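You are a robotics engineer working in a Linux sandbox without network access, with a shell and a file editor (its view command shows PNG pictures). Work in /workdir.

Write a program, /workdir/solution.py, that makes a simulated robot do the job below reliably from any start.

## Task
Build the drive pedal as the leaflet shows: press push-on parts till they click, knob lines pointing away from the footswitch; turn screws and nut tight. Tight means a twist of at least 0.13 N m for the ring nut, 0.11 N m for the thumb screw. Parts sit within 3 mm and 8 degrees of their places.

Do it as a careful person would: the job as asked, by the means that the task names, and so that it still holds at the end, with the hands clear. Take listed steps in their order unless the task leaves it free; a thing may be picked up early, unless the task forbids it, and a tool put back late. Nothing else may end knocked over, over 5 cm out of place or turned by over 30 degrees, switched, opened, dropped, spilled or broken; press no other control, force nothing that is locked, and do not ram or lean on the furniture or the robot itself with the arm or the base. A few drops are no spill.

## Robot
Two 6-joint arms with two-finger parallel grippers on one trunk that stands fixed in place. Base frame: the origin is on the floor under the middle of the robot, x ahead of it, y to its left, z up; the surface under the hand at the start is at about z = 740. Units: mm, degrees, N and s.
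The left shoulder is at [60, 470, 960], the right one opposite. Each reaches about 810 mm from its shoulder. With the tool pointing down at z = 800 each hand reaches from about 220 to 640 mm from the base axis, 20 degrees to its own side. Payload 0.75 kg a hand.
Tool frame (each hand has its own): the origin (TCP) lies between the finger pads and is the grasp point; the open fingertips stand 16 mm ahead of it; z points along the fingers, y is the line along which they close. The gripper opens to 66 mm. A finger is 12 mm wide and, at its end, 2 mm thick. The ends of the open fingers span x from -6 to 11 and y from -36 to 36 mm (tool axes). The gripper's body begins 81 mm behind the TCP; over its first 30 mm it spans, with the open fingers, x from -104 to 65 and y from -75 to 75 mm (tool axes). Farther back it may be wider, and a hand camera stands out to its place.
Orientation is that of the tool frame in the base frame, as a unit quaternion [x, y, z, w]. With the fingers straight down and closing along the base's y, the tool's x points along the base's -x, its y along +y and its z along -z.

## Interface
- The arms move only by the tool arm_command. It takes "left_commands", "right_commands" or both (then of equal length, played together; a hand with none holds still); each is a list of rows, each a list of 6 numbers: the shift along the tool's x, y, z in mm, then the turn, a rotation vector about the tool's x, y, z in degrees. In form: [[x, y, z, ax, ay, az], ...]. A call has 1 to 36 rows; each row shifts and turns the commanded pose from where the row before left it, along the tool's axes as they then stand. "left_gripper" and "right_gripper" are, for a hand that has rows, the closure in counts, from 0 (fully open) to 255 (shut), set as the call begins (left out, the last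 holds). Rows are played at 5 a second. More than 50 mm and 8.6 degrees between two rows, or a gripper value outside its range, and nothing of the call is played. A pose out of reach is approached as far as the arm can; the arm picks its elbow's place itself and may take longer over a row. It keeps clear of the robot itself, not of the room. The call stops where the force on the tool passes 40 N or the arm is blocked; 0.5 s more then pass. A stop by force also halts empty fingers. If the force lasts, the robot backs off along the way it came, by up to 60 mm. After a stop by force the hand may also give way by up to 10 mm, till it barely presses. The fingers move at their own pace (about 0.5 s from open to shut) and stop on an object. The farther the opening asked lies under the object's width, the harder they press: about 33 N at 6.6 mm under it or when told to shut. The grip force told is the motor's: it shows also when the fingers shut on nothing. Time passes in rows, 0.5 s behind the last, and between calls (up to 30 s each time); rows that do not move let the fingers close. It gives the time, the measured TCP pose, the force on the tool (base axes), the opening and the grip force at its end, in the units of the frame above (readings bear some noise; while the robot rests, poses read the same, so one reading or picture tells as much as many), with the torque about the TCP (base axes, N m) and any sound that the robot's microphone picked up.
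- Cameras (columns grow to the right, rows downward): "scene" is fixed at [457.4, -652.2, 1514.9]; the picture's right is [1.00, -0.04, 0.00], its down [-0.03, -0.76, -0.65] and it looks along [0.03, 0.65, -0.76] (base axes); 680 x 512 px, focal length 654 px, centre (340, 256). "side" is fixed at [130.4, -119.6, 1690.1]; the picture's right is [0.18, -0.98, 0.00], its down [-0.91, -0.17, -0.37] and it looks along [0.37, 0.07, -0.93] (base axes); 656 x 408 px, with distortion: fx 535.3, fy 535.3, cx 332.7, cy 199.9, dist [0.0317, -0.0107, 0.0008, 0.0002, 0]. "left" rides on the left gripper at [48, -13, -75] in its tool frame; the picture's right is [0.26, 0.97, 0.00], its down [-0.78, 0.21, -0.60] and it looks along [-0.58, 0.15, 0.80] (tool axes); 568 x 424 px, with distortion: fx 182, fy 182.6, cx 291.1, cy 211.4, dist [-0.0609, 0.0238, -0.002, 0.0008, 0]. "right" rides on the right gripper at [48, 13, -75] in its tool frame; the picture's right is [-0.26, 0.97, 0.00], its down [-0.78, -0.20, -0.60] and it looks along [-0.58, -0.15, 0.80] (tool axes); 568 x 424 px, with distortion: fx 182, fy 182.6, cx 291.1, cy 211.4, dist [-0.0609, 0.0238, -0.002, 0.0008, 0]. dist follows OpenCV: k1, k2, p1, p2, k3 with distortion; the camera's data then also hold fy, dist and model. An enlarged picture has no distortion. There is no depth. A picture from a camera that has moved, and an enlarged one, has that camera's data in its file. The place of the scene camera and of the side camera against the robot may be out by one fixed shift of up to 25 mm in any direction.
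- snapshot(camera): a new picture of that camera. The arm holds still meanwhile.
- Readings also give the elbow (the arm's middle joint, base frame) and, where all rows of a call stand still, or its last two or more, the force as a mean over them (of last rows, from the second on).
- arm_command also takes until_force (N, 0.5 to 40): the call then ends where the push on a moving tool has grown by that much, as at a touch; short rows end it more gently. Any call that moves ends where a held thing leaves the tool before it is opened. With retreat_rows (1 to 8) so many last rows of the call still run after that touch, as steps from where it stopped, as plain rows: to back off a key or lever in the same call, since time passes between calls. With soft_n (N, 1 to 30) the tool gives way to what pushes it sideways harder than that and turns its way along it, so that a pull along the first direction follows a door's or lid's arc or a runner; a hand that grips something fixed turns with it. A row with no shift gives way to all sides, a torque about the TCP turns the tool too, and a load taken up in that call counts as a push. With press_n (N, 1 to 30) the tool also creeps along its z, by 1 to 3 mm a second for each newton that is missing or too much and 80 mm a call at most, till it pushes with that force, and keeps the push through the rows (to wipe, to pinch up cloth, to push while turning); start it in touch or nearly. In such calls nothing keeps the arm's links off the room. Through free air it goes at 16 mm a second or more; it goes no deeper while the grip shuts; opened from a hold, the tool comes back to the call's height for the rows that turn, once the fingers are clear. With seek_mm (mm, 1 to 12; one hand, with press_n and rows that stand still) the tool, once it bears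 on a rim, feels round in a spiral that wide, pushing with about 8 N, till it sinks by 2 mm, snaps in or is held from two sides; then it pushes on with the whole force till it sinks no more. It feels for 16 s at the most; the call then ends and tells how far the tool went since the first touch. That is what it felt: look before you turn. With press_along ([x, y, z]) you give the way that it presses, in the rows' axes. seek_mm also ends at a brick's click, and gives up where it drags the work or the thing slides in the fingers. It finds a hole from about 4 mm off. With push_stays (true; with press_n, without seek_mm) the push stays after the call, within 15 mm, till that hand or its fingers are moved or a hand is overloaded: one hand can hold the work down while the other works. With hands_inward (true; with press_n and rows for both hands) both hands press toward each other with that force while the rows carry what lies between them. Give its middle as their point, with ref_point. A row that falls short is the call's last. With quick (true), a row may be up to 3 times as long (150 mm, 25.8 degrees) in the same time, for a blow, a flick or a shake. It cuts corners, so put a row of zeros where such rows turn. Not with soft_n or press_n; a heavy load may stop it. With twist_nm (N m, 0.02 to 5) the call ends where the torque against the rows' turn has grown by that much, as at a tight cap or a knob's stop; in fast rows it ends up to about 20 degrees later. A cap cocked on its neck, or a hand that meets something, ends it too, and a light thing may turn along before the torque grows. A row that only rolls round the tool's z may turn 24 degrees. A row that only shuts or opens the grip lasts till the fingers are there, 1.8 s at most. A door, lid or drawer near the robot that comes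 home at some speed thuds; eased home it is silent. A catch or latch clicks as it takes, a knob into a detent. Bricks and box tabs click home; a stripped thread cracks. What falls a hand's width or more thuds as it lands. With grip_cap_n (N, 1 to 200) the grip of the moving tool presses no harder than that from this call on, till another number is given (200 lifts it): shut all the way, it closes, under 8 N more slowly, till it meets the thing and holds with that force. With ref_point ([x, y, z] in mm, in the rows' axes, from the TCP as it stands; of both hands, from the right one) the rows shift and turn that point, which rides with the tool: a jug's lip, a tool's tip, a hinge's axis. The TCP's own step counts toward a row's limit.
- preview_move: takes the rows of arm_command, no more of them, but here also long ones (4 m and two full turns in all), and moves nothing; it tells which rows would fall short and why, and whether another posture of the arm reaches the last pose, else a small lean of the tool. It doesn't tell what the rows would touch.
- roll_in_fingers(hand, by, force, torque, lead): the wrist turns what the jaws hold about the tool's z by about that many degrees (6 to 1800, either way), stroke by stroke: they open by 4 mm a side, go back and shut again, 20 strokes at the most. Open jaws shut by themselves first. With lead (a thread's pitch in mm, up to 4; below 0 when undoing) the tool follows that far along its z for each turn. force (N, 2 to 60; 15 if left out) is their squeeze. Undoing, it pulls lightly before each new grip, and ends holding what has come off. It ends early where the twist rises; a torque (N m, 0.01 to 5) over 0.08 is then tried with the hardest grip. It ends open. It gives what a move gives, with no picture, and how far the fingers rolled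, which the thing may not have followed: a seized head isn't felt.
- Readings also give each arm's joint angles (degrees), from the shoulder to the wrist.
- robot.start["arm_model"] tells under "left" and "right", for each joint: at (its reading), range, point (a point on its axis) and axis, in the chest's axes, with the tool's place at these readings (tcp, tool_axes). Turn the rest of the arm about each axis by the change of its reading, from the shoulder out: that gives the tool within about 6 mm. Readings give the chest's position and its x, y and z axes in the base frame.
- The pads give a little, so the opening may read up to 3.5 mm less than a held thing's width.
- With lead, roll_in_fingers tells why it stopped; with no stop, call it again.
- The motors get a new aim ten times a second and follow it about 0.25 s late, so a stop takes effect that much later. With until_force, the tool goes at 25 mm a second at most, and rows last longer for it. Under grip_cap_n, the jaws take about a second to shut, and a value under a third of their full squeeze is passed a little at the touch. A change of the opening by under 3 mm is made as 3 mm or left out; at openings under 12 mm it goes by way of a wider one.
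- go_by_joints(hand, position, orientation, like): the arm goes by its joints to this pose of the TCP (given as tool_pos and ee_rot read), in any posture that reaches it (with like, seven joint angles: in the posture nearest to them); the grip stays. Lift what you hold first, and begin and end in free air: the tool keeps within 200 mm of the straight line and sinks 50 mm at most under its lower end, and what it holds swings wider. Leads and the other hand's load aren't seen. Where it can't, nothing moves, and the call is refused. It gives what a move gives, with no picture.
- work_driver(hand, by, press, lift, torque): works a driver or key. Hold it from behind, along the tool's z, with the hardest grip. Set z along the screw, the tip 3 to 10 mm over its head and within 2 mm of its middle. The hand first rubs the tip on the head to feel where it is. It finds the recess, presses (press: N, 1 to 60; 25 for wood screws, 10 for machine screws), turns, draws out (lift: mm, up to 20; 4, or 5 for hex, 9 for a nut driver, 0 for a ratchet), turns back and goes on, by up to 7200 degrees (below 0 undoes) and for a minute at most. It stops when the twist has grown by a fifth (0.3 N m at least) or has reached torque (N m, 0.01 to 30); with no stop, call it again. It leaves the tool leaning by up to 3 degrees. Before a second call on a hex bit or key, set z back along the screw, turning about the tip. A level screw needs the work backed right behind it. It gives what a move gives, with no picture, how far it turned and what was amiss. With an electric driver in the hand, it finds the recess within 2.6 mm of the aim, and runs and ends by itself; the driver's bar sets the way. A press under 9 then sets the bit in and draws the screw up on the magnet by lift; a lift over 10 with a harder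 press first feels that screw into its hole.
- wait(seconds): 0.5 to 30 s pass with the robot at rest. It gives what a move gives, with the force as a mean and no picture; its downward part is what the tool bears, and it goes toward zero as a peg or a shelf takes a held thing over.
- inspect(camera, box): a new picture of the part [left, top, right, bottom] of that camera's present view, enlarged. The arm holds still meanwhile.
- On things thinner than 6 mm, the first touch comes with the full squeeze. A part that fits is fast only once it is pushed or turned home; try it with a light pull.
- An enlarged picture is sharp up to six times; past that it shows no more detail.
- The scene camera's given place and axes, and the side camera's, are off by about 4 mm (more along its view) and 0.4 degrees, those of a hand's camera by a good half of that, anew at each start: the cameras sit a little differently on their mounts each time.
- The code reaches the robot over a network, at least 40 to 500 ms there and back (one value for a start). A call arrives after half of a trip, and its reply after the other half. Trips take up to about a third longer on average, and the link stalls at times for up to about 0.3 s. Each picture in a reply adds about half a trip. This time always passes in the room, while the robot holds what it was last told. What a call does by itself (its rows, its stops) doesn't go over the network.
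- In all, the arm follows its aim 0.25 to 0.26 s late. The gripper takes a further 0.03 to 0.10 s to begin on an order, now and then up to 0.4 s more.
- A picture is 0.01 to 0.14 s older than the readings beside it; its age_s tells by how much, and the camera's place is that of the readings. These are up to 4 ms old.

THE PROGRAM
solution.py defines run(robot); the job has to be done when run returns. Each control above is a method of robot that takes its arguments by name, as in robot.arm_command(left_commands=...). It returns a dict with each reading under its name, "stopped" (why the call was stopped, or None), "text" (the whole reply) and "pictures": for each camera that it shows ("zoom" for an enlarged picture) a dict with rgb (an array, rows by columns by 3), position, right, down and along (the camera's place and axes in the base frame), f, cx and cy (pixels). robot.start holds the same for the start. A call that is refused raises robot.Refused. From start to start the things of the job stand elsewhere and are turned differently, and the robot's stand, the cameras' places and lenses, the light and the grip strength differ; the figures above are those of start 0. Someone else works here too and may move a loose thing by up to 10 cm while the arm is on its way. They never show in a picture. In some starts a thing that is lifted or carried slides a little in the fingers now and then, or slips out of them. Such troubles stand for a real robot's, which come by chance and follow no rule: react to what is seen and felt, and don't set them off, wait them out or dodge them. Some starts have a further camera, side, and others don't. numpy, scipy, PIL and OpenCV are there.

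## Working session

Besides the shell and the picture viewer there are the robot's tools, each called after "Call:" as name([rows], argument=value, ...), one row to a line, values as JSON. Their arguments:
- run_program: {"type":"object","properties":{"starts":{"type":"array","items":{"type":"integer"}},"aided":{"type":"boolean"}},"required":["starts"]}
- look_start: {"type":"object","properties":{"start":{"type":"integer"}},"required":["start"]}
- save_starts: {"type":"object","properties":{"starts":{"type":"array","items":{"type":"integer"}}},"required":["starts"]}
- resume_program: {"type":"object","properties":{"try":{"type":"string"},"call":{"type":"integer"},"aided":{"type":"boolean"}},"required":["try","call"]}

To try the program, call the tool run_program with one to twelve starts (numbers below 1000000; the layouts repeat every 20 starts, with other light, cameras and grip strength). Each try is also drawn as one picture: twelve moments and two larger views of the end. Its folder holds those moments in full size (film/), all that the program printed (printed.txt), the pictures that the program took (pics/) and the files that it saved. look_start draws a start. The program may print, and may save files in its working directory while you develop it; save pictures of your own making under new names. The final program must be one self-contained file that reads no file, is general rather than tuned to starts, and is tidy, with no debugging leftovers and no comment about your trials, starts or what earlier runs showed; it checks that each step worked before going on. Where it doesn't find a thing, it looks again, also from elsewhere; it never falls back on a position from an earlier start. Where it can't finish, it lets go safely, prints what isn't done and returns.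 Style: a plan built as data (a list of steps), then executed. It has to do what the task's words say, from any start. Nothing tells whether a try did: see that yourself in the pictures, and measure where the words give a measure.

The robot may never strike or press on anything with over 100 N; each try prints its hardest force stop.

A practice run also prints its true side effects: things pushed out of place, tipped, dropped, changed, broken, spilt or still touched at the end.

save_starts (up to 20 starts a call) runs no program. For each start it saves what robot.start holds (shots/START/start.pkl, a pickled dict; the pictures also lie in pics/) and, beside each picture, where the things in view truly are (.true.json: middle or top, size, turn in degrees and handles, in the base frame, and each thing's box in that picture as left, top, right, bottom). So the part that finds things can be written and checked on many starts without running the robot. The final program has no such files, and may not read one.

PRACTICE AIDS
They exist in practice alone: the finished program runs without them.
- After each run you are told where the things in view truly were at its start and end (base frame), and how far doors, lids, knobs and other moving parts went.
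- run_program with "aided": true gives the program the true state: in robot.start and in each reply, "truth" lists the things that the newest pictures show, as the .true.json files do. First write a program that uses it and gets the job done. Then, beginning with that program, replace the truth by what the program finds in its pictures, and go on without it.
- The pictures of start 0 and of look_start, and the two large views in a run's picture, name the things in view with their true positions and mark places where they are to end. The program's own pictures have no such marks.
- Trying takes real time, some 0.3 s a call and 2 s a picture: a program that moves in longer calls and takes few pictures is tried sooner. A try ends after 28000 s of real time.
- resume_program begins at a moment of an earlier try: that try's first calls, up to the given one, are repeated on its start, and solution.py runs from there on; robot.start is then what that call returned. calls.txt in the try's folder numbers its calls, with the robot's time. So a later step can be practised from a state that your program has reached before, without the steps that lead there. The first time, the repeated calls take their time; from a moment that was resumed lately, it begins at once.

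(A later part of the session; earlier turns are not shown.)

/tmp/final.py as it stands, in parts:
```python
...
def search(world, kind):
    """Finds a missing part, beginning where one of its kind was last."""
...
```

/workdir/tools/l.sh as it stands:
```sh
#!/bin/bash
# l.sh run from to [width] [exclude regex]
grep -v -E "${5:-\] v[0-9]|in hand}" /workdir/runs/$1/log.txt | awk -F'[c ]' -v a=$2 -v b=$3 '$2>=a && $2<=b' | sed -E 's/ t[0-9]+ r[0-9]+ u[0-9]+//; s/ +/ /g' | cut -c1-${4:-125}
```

Call:
run_program(starts=[106,112,114,96,97,98,99,100,101,102,103,134])

```text
start 106: the program ran to its end; ended at 3802 s after 1877 calls; force stops 0; side effects: none; picture: runs/049_start106/film.png
truly, at the start (base frame, mm): block battery middle [434.0, 240.0, 757.0], turned -23.0 degrees; circuit board middle [554.0, 190.0, 780.0], turned 98.0 degrees; pedal shell middle [530.0, 90.0, 766.0], turned -90.0 degrees; nylon washer middle [545.0, -100.0, 758.0], turned -90.0 degrees; transistor middle [641.0, -75.0, 754.0], turned -47.0 degrees; transistor middle [586.0, -78.0, 754.0], turned -65.0 degrees; transistor middle [684.0, -219.0, 745.0], turned 133.0 degrees; blue capacitor middle [523.0, -114.0, 754.0], turned -47.0 degrees; yellow capacitor middle [615.0, -232.0, 766.0], turned -90.0 degrees; red lamp middle [615.0, -270.0, 770.0], turned -90.0 degrees; ring nut middle [545.0, -155.0, 761.0], turned -90.0 degrees; footswitch cap middle [408.0, -152.0, 751.0], turned -122.0 degrees; pointer knob middle [482.0, -88.0, 757.0], turned 123.0 degrees; pointer knob middle [402.0, -194.0, 749.0], turned -89.0 degrees; pointer knob middle [495.0, -267.0, 757.0], turned 89.0 degrees; thumb screw middle [545.0, -213.0, 765.0], turned -90.0 degrees
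truly, at the end (base frame, mm): block battery middle [279.0, -142.0, 764.0], turned -90.0 degrees; circuit board middle [356.0, -141.0, 786.0], turned -90.0 degrees; pedal shell middle [340.0, -141.0, 773.0], turned -90.0 degrees; nylon washer middle [359.0, -230.0, 758.0], turned -88.0 degrees; transistor middle [355.0, -123.0, 773.0], turned 179.0 degrees; transistor middle [355.0, -159.0, 773.0], turned -74.0 degrees; transistor middle [355.0, -141.0, 773.0], turned -120.0 degrees; blue capacitor middle [330.0, -123.0, 775.0], turned -167.0 degrees; yellow capacitor middle [330.0, -159.0, 775.0], turned -73.0 degrees; red lamp middle [330.0, -141.0, 779.0], turned 165.0 degrees; ring nut middle [360.0, -285.0, 761.0], turned -88.0 degrees; footswitch cap middle [253.0, -407.0, 755.0], turned 145.0 degrees; pointer knob middle [297.0, -219.0, 757.0], turned 125.0 degrees; pointer knob middle [273.0, -327.0, 757.0], turned 171.0 degrees; pointer knob middle [317.0, -397.0, 757.0], turned 91.0 degrees; thumb screw middle [431.0, -140.0, 761.0], turned -129.0 degrees
GAVE UP 13 the screw is not home

start 112: the program ran to its end; ended at 3454 s after 1722 calls; force stops 0; side effects: none; picture: runs/049_start112/film.png
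truly, at the start (base frame, mm): block battery middle [397.0, 193.0, 752.0], turned 78.0 degrees; circuit board middle [530.0, 126.0, 781.0], turned -90.0 degrees; pedal shell middle [530.0, 40.0, 766.0], turned -90.0 degrees; nylon washer middle [545.0, -150.0, 758.0], turned -90.0 degrees; transistor middle [538.0, -176.0, 754.0], turned -56.0 degrees; transistor middle [575.0, -226.0, 754.0], turned 80.0 degrees; transistor middle [534.0, -135.0, 754.0], turned -138.0 degrees; blue capacitor middle [545.0, -233.0, 754.0], turned 155.0 degrees; yellow capacitor middle [638.0, -293.0, 754.0], turned 129.0 degrees; red lamp middle [573.0, -303.0, 753.0], turned 53.0 degrees; ring nut middle [545.0, -205.0, 761.0], turned -90.0 degrees; footswitch cap middle [359.0, -178.0, 746.0], turned -31.0 degrees; pointer knob middle [432.0, -158.0, 757.0], turned -106.0 degrees; pointer knob middle [299.0, -300.0, 748.0], turned 48.0 degrees; pointer knob middle [481.0, -241.0, 757.0], turned -38.0 degrees; thumb screw middle [643.0, -161.0, 757.0], turned 68.0 degrees
truly, at the end (base frame, mm): block battery middle [319.0, -169.0, 764.0], turned -90.0 degrees; circuit board middle [396.0, -168.0, 786.0], turned -89.0 degrees; pedal shell middle [380.0, -168.0, 773.0], turned -89.0 degrees; nylon washer middle [398.0, -257.0, 758.0], turned -89.0 degrees; transistor middle [395.0, -150.0, 773.0], turned 164.0 degrees; transistor middle [395.0, -168.0, 773.0], turned -117.0 degrees; transistor middle [395.0, -186.0, 773.0], turned -29.0 degrees; blue capacitor middle [370.0, -151.0, 775.0], turned 120.0 degrees; yellow capacitor middle [370.0, -187.0, 775.0], turned -118.0 degrees; red lamp middle [370.0, -169.0, 779.0], turned -76.0 degrees; ring nut middle [400.0, -312.0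, 761.0], turned -88.0 degrees; footswitch cap middle [286.0, -329.0, 755.0], turned -44.0 degrees; pointer knob middle [286.0, -268.0, 757.0], turned -104.0 degrees; pointer knob middle [290.0, -436.0, 757.0], turned -26.0 degrees; pointer knob middle [338.0, -350.0, 757.0], turned -37.0 degrees; thumb screw middle [471.0, -167.0, 761.0], turned -53.0 degrees
GAVE UP 13 the screw is not home

start 114: the program ran to its end; ended at 5522 s after 2052 calls; force stops 0; side effects: none; picture: runs/049_start114/film.png
truly, at the start (base frame, mm): block battery middle [425.0, 143.0, 757.0], turned 180.0 degrees; circuit board middle [530.0, 126.0, 781.0], turned -90.0 degrees; pedal shell middle [530.0, 40.0, 766.0], turned -90.0 degrees; nylon washer middle [545.0, -150.0, 758.0], turned -90.0 degrees; transistor middle [654.0, 77.0, 745.0], turned -128.0 degrees; transistor middle [664.0, -253.0, 745.0], turned -56.0 degrees; transistor middle [638.0, -175.0, 754.0], turned 89.0 degrees; blue capacitor middle [656.0, -202.0, 745.0], turned 82.0 degrees; yellow capacitor middle [575.0, -284.0, 754.0], turned -133.0 degrees; red lamp middle [615.0, -320.0, 770.0], turned -90.0 degrees; ring nut middle [545.0, -205.0, 761.0], turned -90.0 degrees; footswitch cap middle [386.0, -109.0, 746.0], turned -89.0 degrees; pointer knob middle [503.0, -208.0, 757.0], turned 102.0 degrees; pointer knob middle [421.0, -394.0, 748.0], turned -135.0 degrees; pointer knob middle [495.0, -418.0, 748.0], turned 70.0 degrees; thumb screw middle [524.0, -120.0, 757.0], turned 108.0 degrees
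truly, at the end (base frame, mm): block battery middle [318.0, -169.0, 764.0], turned -89.0 degrees; circuit board middle [396.0, -167.0, 786.0], turned -89.0 degrees; pedal shell middle [380.0, -67.0, 766.0], turned -89.0 degrees; nylon washer middle [398.0, -257.0, 758.0], turned -89.0 degrees; transistor middle [477.0, 1.0, 757.0], turned -14.0 degrees; transistor middle [395.0, -149.0, 773.0], turned 149.0 degrees; transistor middle [395.0, -167.0, 773.0], turned -89.0 degrees; blue capacitor middle [656.0, -202.0, 745.0], turned 82.0 degrees; yellow capacitor middle [437.0, -388.0, 754.0], turned 17.0 degrees; red lamp middle [471.0, -425.0, 770.0], turned -89.0 degrees; ring nut middle [399.0, -312.0, 761.0], turned -89.0 degrees; footswitch cap middle [312.0, -381.0, 755.0], turned -87.0 degrees; pointer knob middle [357.0, -316.0, 757.0], turned 103.0 degrees; pointer knob middle [288.0, -435.0, 757.0], turned -88.0 degrees; pointer knob middle [296.0, -302.0, 757.0], turned -87.0 degrees; thumb screw middle [380.0, -224.0, 757.0], turned 41.0 degrees
GAVE UP 6 a transistor is not to be seen

start 96: the program ran to its end; ended at 4708 s after 2184 calls; force stops 1, the hardest at 52 N; side effects: none; picture: runs/049_start96/film.png
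truly, at the start (base frame, mm): block battery middle [348.0, 26.0, 748.0], turned 109.0 degrees; circuit board middle [530.0, 126.0, 781.0], turned -90.0 degrees; pedal shell middle [530.0, 40.0, 766.0], turned -90.0 degrees; nylon washer middle [545.0, -150.0, 758.0], turned -90.0 degrees; transistor middle [572.0, -220.0, 754.0], turned 162.0 degrees; transistor middle [658.0, -192.0, 745.0], turned 56.0 degrees; transistor middle [656.0, -265.0, 745.0], turned -163.0 degrees; blue capacitor middle [568.0, -172.0, 754.0], turned 158.0 degrees; yellow capacitor middle [615.0, -282.0, 766.0], turned -90.0 degrees; red lamp middle [520.0, -295.0, 753.0], turned -87.0 degrees; ring nut middle [545.0, -205.0, 761.0], turned -90.0 degrees; footswitch cap middle [361.0, -185.0, 746.0], turned 50.0 degrees; pointer knob middle [431.0, -190.0, 757.0], turned -173.0 degrees; pointer knob middle [355.0, -348.0, 748.0], turned -130.0 degrees; pointer knob middle [505.0, -242.0, 757.0], turned -161.0 degrees; thumb screw middle [525.0, -159.0, 757.0], turned 85.0 degrees
truly, at the end (base frame, mm): block battery middle [382.0, -170.0, 764.0], turned -91.0 degrees; circuit board middle [460.0, -172.0, 786.0], turned -91.0 degrees; pedal shell middle [446.0, -172.0, 773.0], turned -91.0 degrees; nylon washer middle [457.0, -262.0, 758.0], turned -77.0 degrees; transistor middle [459.0, -190.0, 773.0], turned -76.0 degrees; transistor middle [459.0, -154.0, 773.0], turned 150.0 degrees; transistor middle [459.0, -172.0, 773.0], turned -121.0 degrees; blue capacitor middle [434.0, -153.0, 775.0], turned 91.0 degrees; yellow capacitor middle [434.0, -189.0, 775.0], turned 150.0 degrees; red lamp middle [434.0, -171.0, 779.0], turned -101.0 degrees; ring nut middle [459.0,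 -316.0, 761.0], turned -90.0 degrees; footswitch cap middle [379.0, -263.0, 755.0], turned 79.0 degrees; pointer knob middle [345.0, -301.0, 757.0], turned -173.0 degrees; pointer knob middle [344.0, -358.0, 757.0], turned -91.0 degrees; pointer knob middle [420.0, -352.0, 757.0], turned -161.0 degrees; thumb screw middle [535.0, -173.0, 761.0], turned -5.0 degrees
GAVE UP 15 the screw is not home

start 97: the program ran to its end; ended at 3275 s after 1597 calls; force stops 0; side effects: none; picture: runs/049_start97/film.png
truly, at the start (base frame, mm): block battery middle [395.0, 177.0, 753.0], turned 3.0 degrees; circuit board middle [571.0, 141.0, 781.0], turned 70.0 degrees; pedal shell middle [563.0, 25.0, 766.0], turned -93.0 degrees; nylon washer middle [545.0, -150.0, 758.0], turned -90.0 degrees; transistor middle [571.0, -234.0, 753.0], turned -141.0 degrees; transistor middle [574.0, -125.0, 753.0], turned 104.0 degrees; transistor middle [588.0, -210.0, 753.0], turned 101.0 degrees; blue capacitor middle [517.0, -273.0, 754.0], turned -159.0 degrees; yellow capacitor middle [565.0, -288.0, 754.0], turned 145.0 degrees; red lamp middle [615.0, -320.0, 770.0], turned -90.0 degrees; ring nut middle [545.0, -205.0, 761.0], turned -90.0 degrees; footswitch cap middle [418.0, -166.0, 755.0], turned 94.0 degrees; pointer knob middle [369.0, -223.0, 748.0], turned 0.0 degrees; pointer knob middle [463.0, -289.0, 757.0], turned -105.0 degrees; pointer knob middle [405.0, -327.0, 748.0], turned -115.0 degrees; thumb screw middle [639.0, -130.0, 757.0], turned -101.0 degrees
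truly, at the end (base frame, mm): block battery middle [307.0, -177.0, 764.0], turned -89.0 degrees; circuit board middle [385.0, -176.0, 786.0], turned -90.0 degrees; pedal shell middle [371.0, -176.0, 773.0], turned -90.0 degrees; nylon washer middle [387.0, -266.0, 758.0], turned -89.0 degrees; transistor middle [384.0, -176.0, 773.0], turned 60.0 degrees; transistor middle [384.0, -158.0, 773.0], turned -169.0 degrees; transistor middle [384.0, -194.0, 773.0], turned -13.0 degrees; blue capacitor middle [359.0, -158.0, 775.0], turned 161.0 degrees; yellow capacitor middle [359.0, -194.0, 775.0], turned -58.0 degrees; red lamp middle [359.0, -176.0, 779.0], turned 46.0 degrees; ring nut middle [388.0, -321.0, 761.0], turned -88.0 degrees; footswitch cap middle [277.0, -282.0, 755.0], turned 50.0 degrees; pointer knob middle [306.0, -335.0, 758.0], turned -92.0 degrees; pointer knob middle [309.0, -405.0, 757.0], turned -104.0 degrees; pointer knob middle [342.0, -280.0, 758.0], turned -29.0 degrees; thumb screw middle [460.0, -176.0, 761.0], turned -150.0 degrees
GAVE UP 13 the screw is not home

start 98: the program ran to its end; ended at 3106 s after 1518 calls; force stops 0; side effects: none; picture: runs/049_start98/film.png
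truly, at the start (base frame, mm): block battery middle [347.0, 38.0, 748.0], turned -77.0 degrees; circuit board middle [569.0, 138.0, 781.0], turned -75.0 degrees; pedal shell middle [530.0, 40.0, 766.0], turned -90.0 degrees; nylon washer middle [545.0, -150.0, 758.0], turned -90.0 degrees; transistor middle [587.0, -198.0, 753.0], turned -4.0 degrees; transistor middle [663.0, -99.0, 744.0], turned -31.0 degrees; transistor middle [591.0, -124.0, 753.0], turned -6.0 degrees; blue capacitor middle [528.0, -130.0, 754.0], turned 13.0 degrees; yellow capacitor middle [695.0, -282.0, 745.0], turned -18.0 degrees; red lamp middle [591.0, -330.0, 753.0], turned -13.0 degrees; ring nut middle [545.0, -205.0, 761.0], turned -90.0 degrees; footswitch cap middle [501.0, -213.0, 755.0], turned 107.0 degrees; pointer knob middle [448.0, -181.0, 757.0], turned -178.0 degrees; pointer knob middle [314.0, -246.0, 748.0], turned -83.0 degrees; pointer knob middle [499.0, -261.0, 757.0], turned 25.0 degrees; thumb screw middle [665.0, -216.0, 748.0], turned -5.0 degrees
truly, at the end (base frame, mm): block battery middle [307.0, -176.0, 764.0], turned -87.0 degrees; circuit board middle [384.0, -172.0, 786.0], turned -87.0 degrees; pedal shell middle [370.0, -173.0, 773.0], turned -87.0 degrees; nylon washer middle [391.0, -261.0, 758.0], turned -86.0 degrees; transistor middle [382.0, -154.0, 773.0], turned 64.0 degrees; transistor middle [383.0, -172.0, 773.0], turned 2.0 degrees; transistor middle [384.0, -190.0, 773.0], turned -149.0 degrees; blue capacitor middle [357.0, -155.0, 775.0], turned 89.0 degrees; yellow capacitor middle [359.0, -191.0, 775.0], turned 153.0 degrees; red lamp middle [358.0, -173.0, 779.0], turned -12.0 degrees; ring nut middle [394.0, -316.0, 761.0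], turned -86.0 degrees; footswitch cap middle [352.0, -326.0, 755.0], turned 111.0 degrees; pointer knob middle [296.0, -298.0, 757.0], turned -174.0 degrees; pointer knob middle [283.0, -350.0, 757.0], turned -84.0 degrees; pointer knob middle [353.0, -374.0, 757.0], turned 29.0 degrees; thumb screw middle [665.0, -216.0, 748.0], turned -5.0 degrees
GAVE UP 13 the screw is not home

start 99: the program ran to its end; ended at 3283 s after 1609 calls; force stops 0; side effects: none; picture: runs/049_start99/film.png
truly, at the start (base frame, mm): block battery middle [417.0, 142.0, 757.0], turned 11.0 degrees; circuit board middle [530.0, 126.0, 781.0], turned -90.0 degrees; pedal shell middle [501.0, 21.0, 766.0], turned 90.0 degrees; nylon washer middle [545.0, -150.0, 758.0], turned -90.0 degrees; transistor middle [660.0, -181.0, 745.0], turned -11.0 degrees; transistor middle [529.0, -123.0, 753.0], turned -62.0 degrees; transistor middle [673.0, -271.0, 745.0], turned -26.0 degrees; blue capacitor middle [583.0, -196.0, 754.0], turned 42.0 degrees; yellow capacitor middle [615.0, -282.0, 766.0], turned -90.0 degrees; red lamp middle [571.0, -291.0, 753.0], turned -33.0 degrees; ring nut middle [545.0, -205.0, 761.0], turned -90.0 degrees; footswitch cap middle [362.0, -215.0, 746.0], turned -73.0 degrees; pointer knob middle [357.0, -129.0, 748.0], turned 73.0 degrees; pointer knob middle [377.0, -284.0, 748.0], turned 127.0 degrees; pointer knob middle [439.0, -407.0, 748.0], turned 116.0 degrees; thumb screw middle [708.0, -279.0, 748.0], turned -70.0 degrees
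truly, at the end (base frame, mm): block battery middle [316.0, -173.0, 764.0], turned -90.0 degrees; circuit board middle [394.0, -174.0, 786.0], turned -91.0 degrees; pedal shell middle [379.0, -174.0, 773.0], turned -90.0 degrees; nylon washer middle [395.0, -262.0, 758.0], turned -89.0 degrees; transistor middle [392.0, -192.0, 773.0], turned -48.0 degrees; transistor middle [393.0, -156.0, 773.0], turned -13.0 degrees; transistor middle [393.0, -174.0, 773.0], turned 106.0 degrees; blue capacitor middle [368.0, -155.0, 775.0], turned -31.0 degrees; yellow capacitor middle [367.0, -191.0, 775.0], turned -153.0 degrees; red lamp middle [368.0, -173.0, 779.0], turned -46.0 degrees; ring nut middle [396.0, -318.0, 761.0], turned -89.0 degrees; footswitch cap middle [285.0, -439.0, 755.0], turned -147.0 degrees; pointer knob middle [294.0, -305.0, 757.0], turned -92.0 degrees; pointer knob middle [284.0, -372.0, 757.0], turned -86.0 degrees; pointer knob middle [332.0, -399.0, 757.0], turned -92.0 degrees; thumb screw middle [468.0, -174.0, 761.0], turned -151.0 degrees
GAVE UP 13 the screw is not home

start 100: the program ran to its end; ended at 3533 s after 1620 calls; force stops 2, the hardest at 49 N; side effects: none; picture: runs/049_start100/film.png
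truly, at the start (base frame, mm): block battery middle [395.0, 115.0, 753.0], turned -48.0 degrees; circuit board middle [530.0, 126.0, 781.0], turned -90.0 degrees; pedal shell middle [530.0, 40.0, 766.0], turned -90.0 degrees; nylon washer middle [545.0, -150.0, 758.0], turned -90.0 degrees; transistor middle [543.0, -234.0, 753.0], turned -134.0 degrees; transistor middle [674.0, -281.0, 745.0], turned -11.0 degrees; transistor middle [559.0, -126.0, 753.0], turned 75.0 degrees; blue capacitor middle [533.0, -165.0, 754.0], turned -156.0 degrees; yellow capacitor middle [615.0, -282.0, 766.0], turned -90.0 degrees; red lamp middle [585.0, -308.0, 753.0], turned 54.0 degrees; ring nut middle [545.0, -205.0, 761.0], turned -90.0 degrees; footswitch cap middle [402.0, -141.0, 751.0], turned 76.0 degrees; pointer knob middle [509.0, -202.0, 757.0], turned -177.0 degrees; pointer knob middle [424.0, -260.0, 757.0], turned 173.0 degrees; pointer knob middle [465.0, -331.0, 757.0], turned -53.0 degrees; thumb screw middle [587.0, -228.0, 757.0], turned 124.0 degrees
truly, at the end (base frame, mm): block battery middle [388.0, -171.0, 764.0], turned -90.0 degrees; circuit board middle [466.0, -171.0, 786.0], turned -91.0 degrees; pedal shell middle [451.0, -171.0, 773.0], turned -91.0 degrees; nylon washer middle [465.0, -261.0, 758.0], turned -94.0 degrees; transistor middle [465.0, -153.0, 773.0], turned 74.0 degrees; transistor middle [464.0, -189.0, 775.0], turned -82.0 degrees; transistor middle [464.0, -171.0, 773.0], turned 1.0 degrees; blue capacitor middle [440.0, -153.0, 775.0], turned 178.0 degrees; yellow capacitor middle [439.0, -189.0, 775.0], turned 105.0 degrees; red lamp middle [439.0, -171.0, 779.0], turned -165.0 degrees; ring nut middle [465.0, -316.0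, 761.0], turned -90.0 degrees; footswitch cap middle [353.0, -276.0, 755.0], turned -137.0 degrees; pointer knob middle [429.0, -313.0, 757.0], turned -177.0 degrees; pointer knob middle [345.0, -371.0, 757.0], turned 174.0 degrees; pointer knob middle [387.0, -442.0, 757.0], turned -52.0 degrees; thumb screw middle [360.0, -170.0, 761.0], turned 44.0 degrees
GAVE UP 15 the screw is not home

start 101: the program ran to its end; ended at 2959 s after 1461 calls; force stops 0; side effects: none; picture: runs/049_start101/film.png
truly, at the start (base frame, mm): block battery middle [441.0, 226.0, 756.0], turned -165.0 degrees; circuit board middle [530.0, 126.0, 781.0], turned -90.0 degrees; pedal shell middle [530.0, 40.0, 766.0], turned -90.0 degrees; nylon washer middle [545.0, -150.0, 758.0], turned -90.0 degrees; transistor middle [578.0, -147.0, 753.0], turned 141.0 degrees; transistor middle [592.0, -201.0, 753.0], turned -177.0 degrees; transistor middle [654.0, -156.0, 744.0], turned -17.0 degrees; blue capacitor middle [533.0, -132.0, 754.0], turned 88.0 degrees; yellow capacitor middle [578.0, -326.0, 754.0], turned 162.0 degrees; red lamp middle [615.0, -320.0, 770.0], turned -90.0 degrees; ring nut middle [545.0, -205.0, 761.0], turned -90.0 degrees; footswitch cap middle [378.0, -184.0, 746.0], turned -115.0 degrees; pointer knob middle [346.0, -136.0, 748.0], turned 153.0 degrees; pointer knob middle [367.0, -350.0, 748.0], turned -81.0 degrees; pointer knob middle [327.0, -280.0, 748.0], turned -158.0 degrees; thumb screw middle [640.0, -253.0, 757.0], turned 116.0 degrees
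truly, at the end (base frame, mm): block battery middle [312.0, -168.0, 764.0], turned -88.0 degrees; circuit board middle [390.0, -166.0, 786.0], turned -88.0 degrees; pedal shell middle [376.0, -167.0, 773.0], turned -88.0 degrees; nylon washer middle [395.0, -255.0, 758.0], turned -87.0 degrees; transistor middle [389.0, -166.0, 773.0], turned -28.0 degrees; transistor middle [389.0, -148.0, 773.0], turned 136.0 degrees; blue capacitor middle [364.0, -149.0, 775.0], turned 79.0 degrees; yellow capacitor middle [365.0, -185.0, 775.0], turned -4.0 degrees; red lamp middle [364.0, -167.0, 779.0], turned -145.0 degrees; ring nut middle [398.0, -310.0, 761.0], turned -87.0 degrees; footswitch cap middle [313.0, -380.0, 755.0], turned 69.0 degrees; pointer knob middle [331.0, -261.0, 757.0], turned -91.0 degrees; pointer knob middle [289.0, -435.0, 757.0], turned -88.0 degrees; pointer knob middle [295.0, -303.0, 757.0], turned -91.0 degrees; thumb screw middle [592.0, -284.0, 750.0], turned -10.0 degrees; thumb screw middle [465.0, -164.0, 761.0], turned -56.0 degrees
GAVE UP 13 the screw is not home

start 102: the program ran to its end; ended at 3857 s after 1687 calls; force stops 0; side effects: none; picture: runs/049_start102/film.png
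truly, at the start (base frame, mm): block battery middle [446.0, 149.0, 757.0], turned 34.0 degrees; circuit board middle [530.0, 76.0, 781.0], turned -90.0 degrees; pedal shell middle [530.0, -10.0, 766.0], turned -90.0 degrees; nylon washer middle [545.0, -200.0, 758.0], turned -90.0 degrees; transistor middle [660.0, -333.0, 745.0], turned 166.0 degrees; transistor middle [643.0, -191.0, 753.0], turned 128.0 degrees; transistor middle [541.0, -225.0, 753.0], turned 84.0 degrees; blue capacitor middle [658.0, -255.0, 745.0], turned 104.0 degrees; yellow capacitor middle [615.0, -332.0, 766.0], turned -90.0 degrees; red lamp middle [581.0, -335.0, 753.0], turned 39.0 degrees; ring nut middle [545.0, -255.0, 761.0], turned -90.0 degrees; footswitch cap middle [387.0, -270.0, 746.0], turned -167.0 degrees; pointer knob middle [500.0, -208.0, 757.0], turned -175.0 degrees; pointer knob middle [513.0, -356.0, 757.0], turned 154.0 degrees; pointer knob middle [458.0, -418.0, 748.0], turned 149.0 degrees; thumb screw middle [686.0, -272.0, 748.0], turned -149.0 degrees
truly, at the end (base frame, mm): block battery middle [464.0, -111.0, 764.0], turned -90.0 degrees; circuit board middle [542.0, -112.0, 787.0], turned -90.0 degrees; pedal shell middle [527.0, -111.0, 773.0], turned -90.0 degrees; nylon washer middle [493.0, -111.0, 791.0], turned -109.0 degrees; transistor middle [540.0, -112.0, 774.0], turned 130.0 degrees; transistor middle [540.0, -94.0, 774.0], turned 39.0 degrees; transistor middle [540.0, -130.0, 774.0], turned -121.0 degrees; blue capacitor middle [515.0, -94.0, 775.0], turned -166.0 degrees; yellow capacitor middle [515.0, -130.0, 775.0], turned 120.0 degrees; red lamp middle [515.0, -112.0, 779.0], turned -134.0 degrees; ring nut middle [492.0,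 -112.0, 797.0], turned -3.0 degrees; footswitch cap middle [492.0, -112.0, 810.0], turned 73.0 degrees; pointer knob middle [588.0, -126.0, 800.0], turned -93.0 degrees; pointer knob middle [588.0, -97.0, 800.0], turned -93.0 degrees; pointer knob middle [567.0, -112.0, 800.0], turned -92.0 degrees; thumb screw middle [437.0, -111.0, 761.0], turned 8.0 degrees
built; troubles 0

start 103: the program ran to its end; ended at 4108 s after 1893 calls; force stops 0; side effects: none; picture: runs/049_start103/film.png
truly, at the start (base frame, mm): block battery middle [406.0, 165.0, 754.0], turned 84.0 degrees; circuit board middle [562.0, 150.0, 780.0], turned -134.0 degrees; pedal shell middle [530.0, 40.0, 766.0], turned -90.0 degrees; nylon washer middle [545.0, -150.0, 758.0], turned -90.0 degrees; transistor middle [571.0, -133.0, 753.0], turned 179.0 degrees; transistor middle [709.0, -262.0, 745.0], turned -79.0 degrees; transistor middle [654.0, -181.0, 744.0], turned -3.0 degrees; blue capacitor middle [667.0, -126.0, 745.0], turned 16.0 degrees; yellow capacitor middle [668.0, -304.0, 745.0], turned 84.0 degrees; red lamp middle [615.0, -320.0, 770.0], turned -90.0 degrees; ring nut middle [545.0, -205.0, 761.0], turned -90.0 degrees; footswitch cap middle [388.0, -210.0, 746.0], turned 154.0 degrees; pointer knob middle [335.0, -124.0, 748.0], turned -157.0 degrees; pointer knob middle [434.0, -256.0, 757.0], turned 156.0 degrees; pointer knob middle [341.0, -336.0, 748.0], turned -168.0 degrees; thumb screw middle [521.0, -247.0, 757.0], turned 167.0 degrees
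truly, at the end (base frame, mm): block battery middle [466.0, -63.0, 764.0], turned -91.0 degrees; circuit board middle [544.0, -63.0, 787.0], turned -90.0 degrees; pedal shell middle [530.0, -64.0, 773.0], turned -90.0 degrees; nylon washer middle [495.0, -63.0, 791.0], turned -92.0 degrees; transistor middle [543.0, -45.0, 774.0], turned -162.0 degrees; transistor middle [543.0, -63.0, 774.0], turned -31.0 degrees; transistor middle [543.0, -81.0, 774.0], turned 159.0 degrees; blue capacitor middle [518.0, -45.0, 775.0], turned -32.0 degrees; yellow capacitor middle [518.0, -81.0, 775.0], turned 90.0 degrees; red lamp middle [518.0, -63.0, 779.0], turned 94.0 degrees; ring nut middle [495.0, -63.0, 797.0], turned 105.0 degrees; footswitch cap middle [495.0, -63.0, 810.0], turned 74.0 degrees; pointer knob middle [570.0, -64.0, 800.0], turned -91.0 degrees; pointer knob middle [591.0, -49.0, 800.0], turned -91.0 degrees; pointer knob middle [591.0, -78.0, 800.0], turned -90.0 degrees; thumb screw middle [439.0, -63.0, 761.0], turned -26.0 degrees
built; troubles 2

start 134: the program ran to its end; ended at 4276 s after 2084 calls; force stops 0; side effects: none; picture: runs/049_start134/film.png
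truly, at the start (base frame, mm): block battery middle [425.0, 143.0, 757.0], turned 180.0 degrees; circuit board middle [530.0, 126.0, 781.0], turned -90.0 degrees; pedal shell middle [530.0, 40.0, 766.0], turned -90.0 degrees; nylon washer middle [545.0, -150.0, 758.0], turned -90.0 degrees; transistor middle [654.0, 77.0, 745.0], turned -128.0 degrees; transistor middle [664.0, -253.0, 745.0], turned -56.0 degrees; transistor middle [638.0, -175.0, 754.0], turned 89.0 degrees; blue capacitor middle [656.0, -202.0, 745.0], turned 82.0 degrees; yellow capacitor middle [575.0, -284.0, 754.0], turned -133.0 degrees; red lamp middle [615.0, -320.0, 770.0], turned -90.0 degrees; ring nut middle [545.0, -205.0, 761.0], turned -90.0 degrees; footswitch cap middle [386.0, -109.0, 746.0], turned -89.0 degrees; pointer knob middle [503.0, -208.0, 757.0], turned 102.0 degrees; pointer knob middle [421.0, -394.0, 748.0], turned -135.0 degrees; pointer knob middle [495.0, -418.0, 748.0], turned 70.0 degrees; thumb screw middle [524.0, -120.0, 757.0], turned 108.0 degrees
truly, at the end (base frame, mm): block battery middle [464.0, -62.0, 764.0], turned -90.0 degrees; circuit board middle [542.0, -62.0, 787.0], turned -90.0 degrees; pedal shell middle [527.0, -62.0, 773.0], turned -90.0 degrees; nylon washer middle [493.0, -62.0, 791.0], turned -82.0 degrees; transistor middle [540.0, -44.0, 774.0], turned -104.0 degrees; transistor middle [540.0, -62.0, 774.0], turned -163.0 degrees; transistor middle [540.0, -80.0, 774.0], turned -60.0 degrees; blue capacitor middle [515.0, -44.0, 775.0], turned 89.0 degrees; yellow capacitor middle [515.0, -80.0, 775.0], turned 2.0 degrees; red lamp middle [515.0, -62.0, 779.0], turned 105.0 degrees; ring nut middle [492.0, -62.0, 797.0],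 turned 72.0 degrees; footswitch cap middle [492.0, -62.0, 810.0], turned 77.0 degrees; pointer knob middle [588.0, -47.0, 800.0], turned -91.0 degrees; pointer knob middle [588.0, -76.0, 800.0], turned -89.0 degrees; pointer knob middle [567.0, -62.0, 800.0], turned -89.0 degrees; thumb screw middle [437.0, -62.0, 761.0], turned 145.0 degrees
built; troubles 1
```

```bash
cd /workdir; for s in 106 112 96 97 98 99 100 101 102 103 134; do echo "== $s $(grep -h ' peaks ' runs/049_start$s/log.txt | sed -E 's/^\[[^]]*\] peaks //; s/0\.//g' | tr -s ' ' | tr '\n' ' ' | cut -c1-230)"; done; tools/l.sh 049_start97 1000 1240 150 'seen|\] v[0-9]|in hand' | grep -E "strokes|twist [-0-9]+ [-0-9]|at grip|sits" | head -14;  tools/l.sh 049_start102 800 1400 150 'seen|\] v[0-9]|in hand' | grep -E "strokes|twist [-0-9]+ [-0-9]|sits" | head -16
```

```text
== 106 screw [2 18 19 17 16] screw [18 15 17 14 15] screw [16 17 2 13 16] screw [16 14 13 15 15] 
== 112 screw [21 21] screw [21 23] screw [18 19 19 22] screw [15 2 2 ] screw [2 13 15 18 16] screw [14 12 13 14 15] 
== 96 screw [22 18 16 16 17] screw [24 22] screw [23 21] screw [24 22] screw [19 16 17 22 17] screw [2 22] 
== 97 screw [16 18 2 18 2 ] screw [19 18 2 16 15] screw [21 21] screw [2 21] 
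== 98 screw [2 21] screw [2 2] screw [19 18 21 18 2 ] screw [23 23] screw [14 15 16 15 18] screw [14 13 12 16 15] 
== 99 screw [21 24] screw [19 19] screw [25 24] screw [25 25] screw [21 18 21 22] 
== 100 screw [24 24] screw [18 18 2 23] screw [27 22] screw [22 2 ] screw [24 2 ] 
== 101 screw [22 23] screw [2 2] screw [24 21] screw [2 21] 
== 102 screw [2 2] screw [25 24] nut [38 37] 
== 103 screw [19 21 22] screw [22 2 ] screw [22 21] nut [39 39] 
== 134 screw [21 19] screw [23 24] screw [19 2 23] nut [35 31] 
[c1032] strokes right [ 0.34 0. -0.94] 0.00 -162.00 -198.00
[c1046] at grip [ 0.84 -2.34 -3.28 0.06 0.44 -0.55] [ 2.35 0.84 -0. ]
[c1055] sits screw 0.74 1.08 0.54 False
[c1055] strokes right [ 0.34 0. -0.94] 0.45 -156.00 -204.00
[c1061] at grip [-0.12 0.4 -0.78 -0.04 -0.1 0.07] [ 2.25 1.09 -0. ]
[c1144] strokes right [ 0.34 0. -0.94] 0.00 -162.00 -198.00
[c1158] at grip [ 1.04 -1.59 -1.24 0.49 -0.04 -0.28] [ 2.36 0.84 -0. ]
[c1173] stroke twist -1 24 14 9 14 12 7 3 5 5 9 23 25 gap 14.30 [-0.57 -0.14 -0.24 0.21 0.09 1.15] F [12 7 -2] model [37 21 -8]
[c1189] stroke twist -1 22 15 18 15 13 12 10 2 5 8 14 16 gap 14.30 [ 0.86 -0.9 0.7 -0.12 -0.2 0.8 ] F [14 6 0] model [39 22 -7]
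[c1203] stroke twist -4 13 22 17 21 17 8 4 8 2 8 11 19 gap 14.30 [-0.06 0.74 0.1 0.16 0.1 0.61] F [12 8 0] model [44 25 -8]
[c1218] stroke twist -4 9 17 15 16 16 11 10 3 1 4 13 17 gap 14.30 [ 0.34 -0.59 -0.38 -0. -0.15 0.8 ] F [10 5 -5] model [31 17 -7]
[c1232] stroke twist 3 8 16 13 13 18 10 13 3 -1 11 8 25 gap 14.30 [ 0.09 -0.37 -0.76 -0.02 0.09 0.72] F [12 6 -2] model [41 23 -8]
[c1237] sits screw 0.68 3.34 1.36 True
[c853] strokes right [ 0.34 0. -0.94] 0.00 -162.00 -198.00
[c876] stroke twist 2 21 17 16 16 9 10 8 8 13 21 18 22 gap 14.30 [ 1.05 -0.27 0.97 0.4 -0.31 0.84] F [17 7 0] model [33 16 -6]
[c892] stroke twist -0 18 19 19 21 15 15 18 14 6 -2 10 16 gap 14.30 [ 0.07 -0.29 -0.65 0.15 -0.18 0.39] F [13 6 -1] model [19 9 -6]
[c897] sits screw 0.45 1.97 1.21 True
[c1044] sits screw 1.52 5.36 1.58 False
[c1044] strokes right [ 0.34 0. -0.94] 0.45 -339.00 -381.00
[c1215] strokes right [ 0.34 0. -0.94] 0.00 -345.00 -375.00
[c1232] stroke twist -6 10 7 8 1 17 20 21 27 26 19 gap 14.30 [-1.93 -0.11 -0.94 -0.26 0.4 0.2 ] F [-4 -8 0] model [ -8 -12 12]
[c1244] stroke twist -7 9 9 11 8 7 16 13 20 28 24 gap 14.30 [-0.87 0.05 0.55 -0.13 0.04 0.3 ] F [-2 -7 2] model [-11 -16 13]
[c1249] sits screw 1.29 1.76 0.65 True
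[c1295] sits washer 0.85 -0.27 0.66 True
[c1335] sits nut 0.25 5.85 0.92 False
[c1335] strokes right [ 0. 0. -1.] 0.00 -237.00 -333.00
```

```bash
cd /workdir; grep -h "TROUBLE" runs/049_*/log.txt | sed 's/\[.*\] //' | cut -c1-90 | sort | uniq -c; echo; python3 - <<'EOF'
import glob,re
for run in ('045','047','048'):
    out=[]
    for f in sorted(glob.glob(f'/workdir/runs/{run}_*/log.txt')):
        for l in open(f):
            m=re.search(r'sits screw (\S+) (\S+) (\S+) True',l)
            if m: out.append(m.group(2))
    print(run,' '.join(out))
EOF
awk '$1>=1033 && $1<=1050' runs/049_start97/trace.txt | cut -c1-135; grep -h -A3 "strokes right \[ 0.[23].* 0.00 " runs/049_*/log.txt | grep "at grip" | sed -E 's/^\[[^]]*\] at grip//; s/ +/ /g' | cut -c1-20 | tr '\n' ' '
```

```text
      5 TROUBLE a transistor is not to be seen
      1 TROUBLE the arm was stopped (stopped in row 12 (left hand): the held thing left the tool; 
      1 TROUBLE the arm was stopped (stopped in row 7 (right hand): the force on the tool passed i
      2 TROUBLE the arm was stopped (stopped in row 8 (right hand): the force on the tool passed i
      2 TROUBLE the arm was stopped (stopped in row 8 (right hand): the held thing left the tool; 
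      1 TROUBLE the arm was stopped (stopped in row 9 (right hand): the held thing left the tool; 
      1 TROUBLE the battery sits badly in the fingers
      1 TROUBLE the board does not go in
      1 TROUBLE the fingers did not get the battery
      1 TROUBLE the fingers have lost the screw
      4 TROUBLE the fingers met something
     40 TROUBLE the screw is not home
      1 TROUBLE the yellow capacitor is not in its place

045 0.99 0.39 0.83 0.17 0.79 0.74 0.92 0.64
047 0.84 0.42 0.63 1.14 0.88 0.74 1.05 0.43 0.58 0.49 1.19 0.81 0.70 0.77 1.31 0.53 1.07 0.62 1.07 0.74
048 1.01 0.84 0.76 0.60 1.12 0.45 0.53 0.39
1033 r p [ 473.  -166.3  792.6] aim-q [-0.07 -1.58  0.35  0.11 -0.43  0.05] gap 22.3 F [-12  -8  -1] tw -0.05 q [34.1 61.2 40.4  3.6 99
1036 r p [ 473.2 -166.   786.2] aim-q [-0.09 -1.83 -0.42  0.03  0.24 -0.02] gap 22.3 F [ 9  5 -1] tw -0.01 q [34.1 62.3 39.6  3.7 99.8 
1037 r p [ 474.8 -165.4  789.6] aim-q [ 0.03 -1.76  0.11 -0.2  -0.05  0.02] gap 22.3 F [8 5 0] tw 0.00 q [ 34.1  62.3  38.8   3.7 100.3
1038 r p [ 472.9 -168.6  786.4] aim-q [ 0.08 -1.62 -0.89  0.09  0.2   0.03] gap 22.3 F [-7 -5  0] tw 0.00 q [ 34.   62.3  39.7   3.5 10
1039 r p [ 473.8 -167.6  786. ] aim-q [-0.03 -1.64 -0.89  0.28  0.55  0.02] gap 22.3 F [13  9 -1] tw 0.03 q [34.  62.2 39.8  3.5 99.7 1
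1040 r p [ 474.1 -167.2  788. ] aim-q [-0.01 -1.7  -0.44  0.22  0.14  0.04] gap 22.3 F [ 7  5 -1] tw -0.05 q [ 34.   62.2  39.4   3.6 1
1041 r p [ 473.6 -166.4  766.7] aim-q [-0.04 -2.1   0.26  0.04 -0.39  0.07] gap 22.3 F [ 1  1 -1] tw 0.02 q [34.1 64.3 39.4  3.7 98.2 1
1042 r p [ 472.6 -167.3  763.7] aim-q [-0.03 -2.31  0.32  0.23  0.01 -0.05] gap 22.3 F [15 10 -1] tw 0.03 q [34.1 63.7 41.2  3.5 96.7 1
1043 r p [ 472.6 -168.   763.9] aim-q [ 0.03 -1.78 -0.74  0.26  0.77  0.03] gap 22.3 F [16 10 -3] tw -0.01 q [34.1 63.6 41.2  3.5 96.8 
1044 r p [ 472.8 -167.6  766.5] aim-q [ 0.07 -1.86 -0.16  0.12  0.13  0.02] gap 22.3 F [ 7  4 -2] tw 0.02 q [34.  63.7 40.7  3.7 97.5 1
1045 r p [ 472.8 -169.   767.5] aim-q [ 0.15 -1.83 -0.12  0.25 -0.14  0.02] gap 22.3 F [-9 -6  0] tw 0.02 q [33.8 63.7 40.5  3.8 97.9 1
1046 r p [ 472.5 -169.7  763.4] aim-q [ 0.12 -1.7  -1.08  0.47  0.86  0.  ] gap 22.3 F [ 8  4 -2] tw 0.04 q [33.7 63.6 41.5  4.  96.8 1
1047 r p [ 472.5 -169.6  763.6] aim-q [ 0.16 -1.68 -1.08  0.37  0.85 -0.01] gap 22.3 F [ 6  3 -2] tw 0.03 q [33.6 63.6 41.5  4.1 96.8 1
1048 r p [ 472.8 -169.9  786.9] aim-q [ 0.02 -1.42 -0.74  0.14  0.33  0.17] gap 22.3 F [-7 -5 -2] tw -0.00 q [33.6 61.3 41.6  4.1 98.9 
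1049 l p [330.7 437.8 902.6] aim-q [ 0.07 -0.45 -0.22 -0.2  -0.07  0.19] gap 66.0 F [0 0 0] tw 0.01 q [ -6.8  -8.5 128.1  -1.3  60.1  -
1050 r p [ 330.6 -435.7  900.2] aim-q [-0.29 -1.03 -0.15  0.07 -0.09 -0.03] gap 22.3 F [5 1 1] tw 0.01 q [  7.1  -8.  128.3  -1.3  61.9
 [-0.15 -0.04 -0.44   [ 0.45 -0.31 0.11 0  [-0.64 -0.46 0.09 -  [-0.14 -0.15 0.26 -  [-0.36 -0.37 0.34 -  [ 0.4 -0.05 -0.99 0  [ 0.67 0.18 0.32 0.  [ 0.6 -0.2 -0.94 0.  [ 0.44 -0.29 -1.16   [ 0.26 0.12 1.42 0.  [-0.14 0.05 -1.47 -  [-0.02 -0.28 -0.61   [-0.59 0.1 -0.1 -0.  [-0.22 -0.25 -0.17   [ 0.88 0.74 3.03 0.  [ 0.25 0.3 1.06 -0.  [ 1.19 -2.14 -2.9 0  [ 1.41 -0.95 0.37 0  [ 0.61 -0.95 -0.52   [ 0.55 -0.25 0.58 -  [ 0.11 0.25 -1. 0.2  [ 0.26 -0.37 0.62 0  [ 0.76 -1.95 0.08 -  [ 0.41 0.02 -0.56 0  [ 0.39 -0.58 -0.84   [-0.3 0.42 -0.47 -0  [ 0.24 -0.65 0.13 0  [ 0.15 -0.05 -1.03   [-0.43 -0.36 -0.37   [ 0.06 0.49 1.11 -0  [ 0.22 -0.43 0.17 -  [ 0.12 0.27 0.51 0.  [ 0.11 0.56 0.49 0.  [ 0.84 -2.34 -3.28   [ 1.04 -1.59 -1.24   [ 0.52 -0.08 0.2 0.  [ 0.54 0.36 0.76 0.  [ 0.04 0.07 0.98 0.  [ 0.49 0.28 0.42 0.  [ 0.3 -0.23 -0.49 0  [ 0.56 -0.09 0.66 0  [ 0.23 0.11 1.34 0.  [ 0.68 -0.17 -0.39   [ 0.29 0.12 1.11 0.  [ 0.87 -0.65 -1.29   [ 0.24 -0.45 -1.06   [ 0.5 -0.07 0.7 0.1  [ 0.01 -0.13 -1.06  
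```

```bash
cd /workdir; grep -E "TROUBLE|STEP|take|stopover|new end|set down|  ! .*stopped" runs/049_start114/log.txt | awk -F'[c ]' '$2>=380' | sed -E 's/ t[0-9]+ r[0-9]+ u[0-9]+//; s/ +/ /g' | cut -c1-150 | head -50
```

```text
[c395] STEP 6 fit the transistor at (-1, -18) on the board
[c400] by stopover 1 29.53
[c400] by stopover 4 14.19
[c400] take transistor left cost 14.19 z [0.87 0. 0.5 ] [ 0.56 -0.35 -0.75] [-1. 0. 7.73] [654.69 71.68 746.46]
[c416] ! arm_command stopped in row 12 (left hand): the held thing left the tool; the commanded pose is now the measured one None
[c416] TROUBLE the arm was stopped (stopped in row 12 (left hand): the held thing left the tool; the commanded pose is now the measured one)
[c740] TROUBLE a transistor is not to be seen
[c1068] TROUBLE a transistor is not to be seen
[c1402] TROUBLE a transistor is not to be seen
[c1722] TROUBLE a transistor is not to be seen
[c2049] TROUBLE a transistor is not to be seen
```

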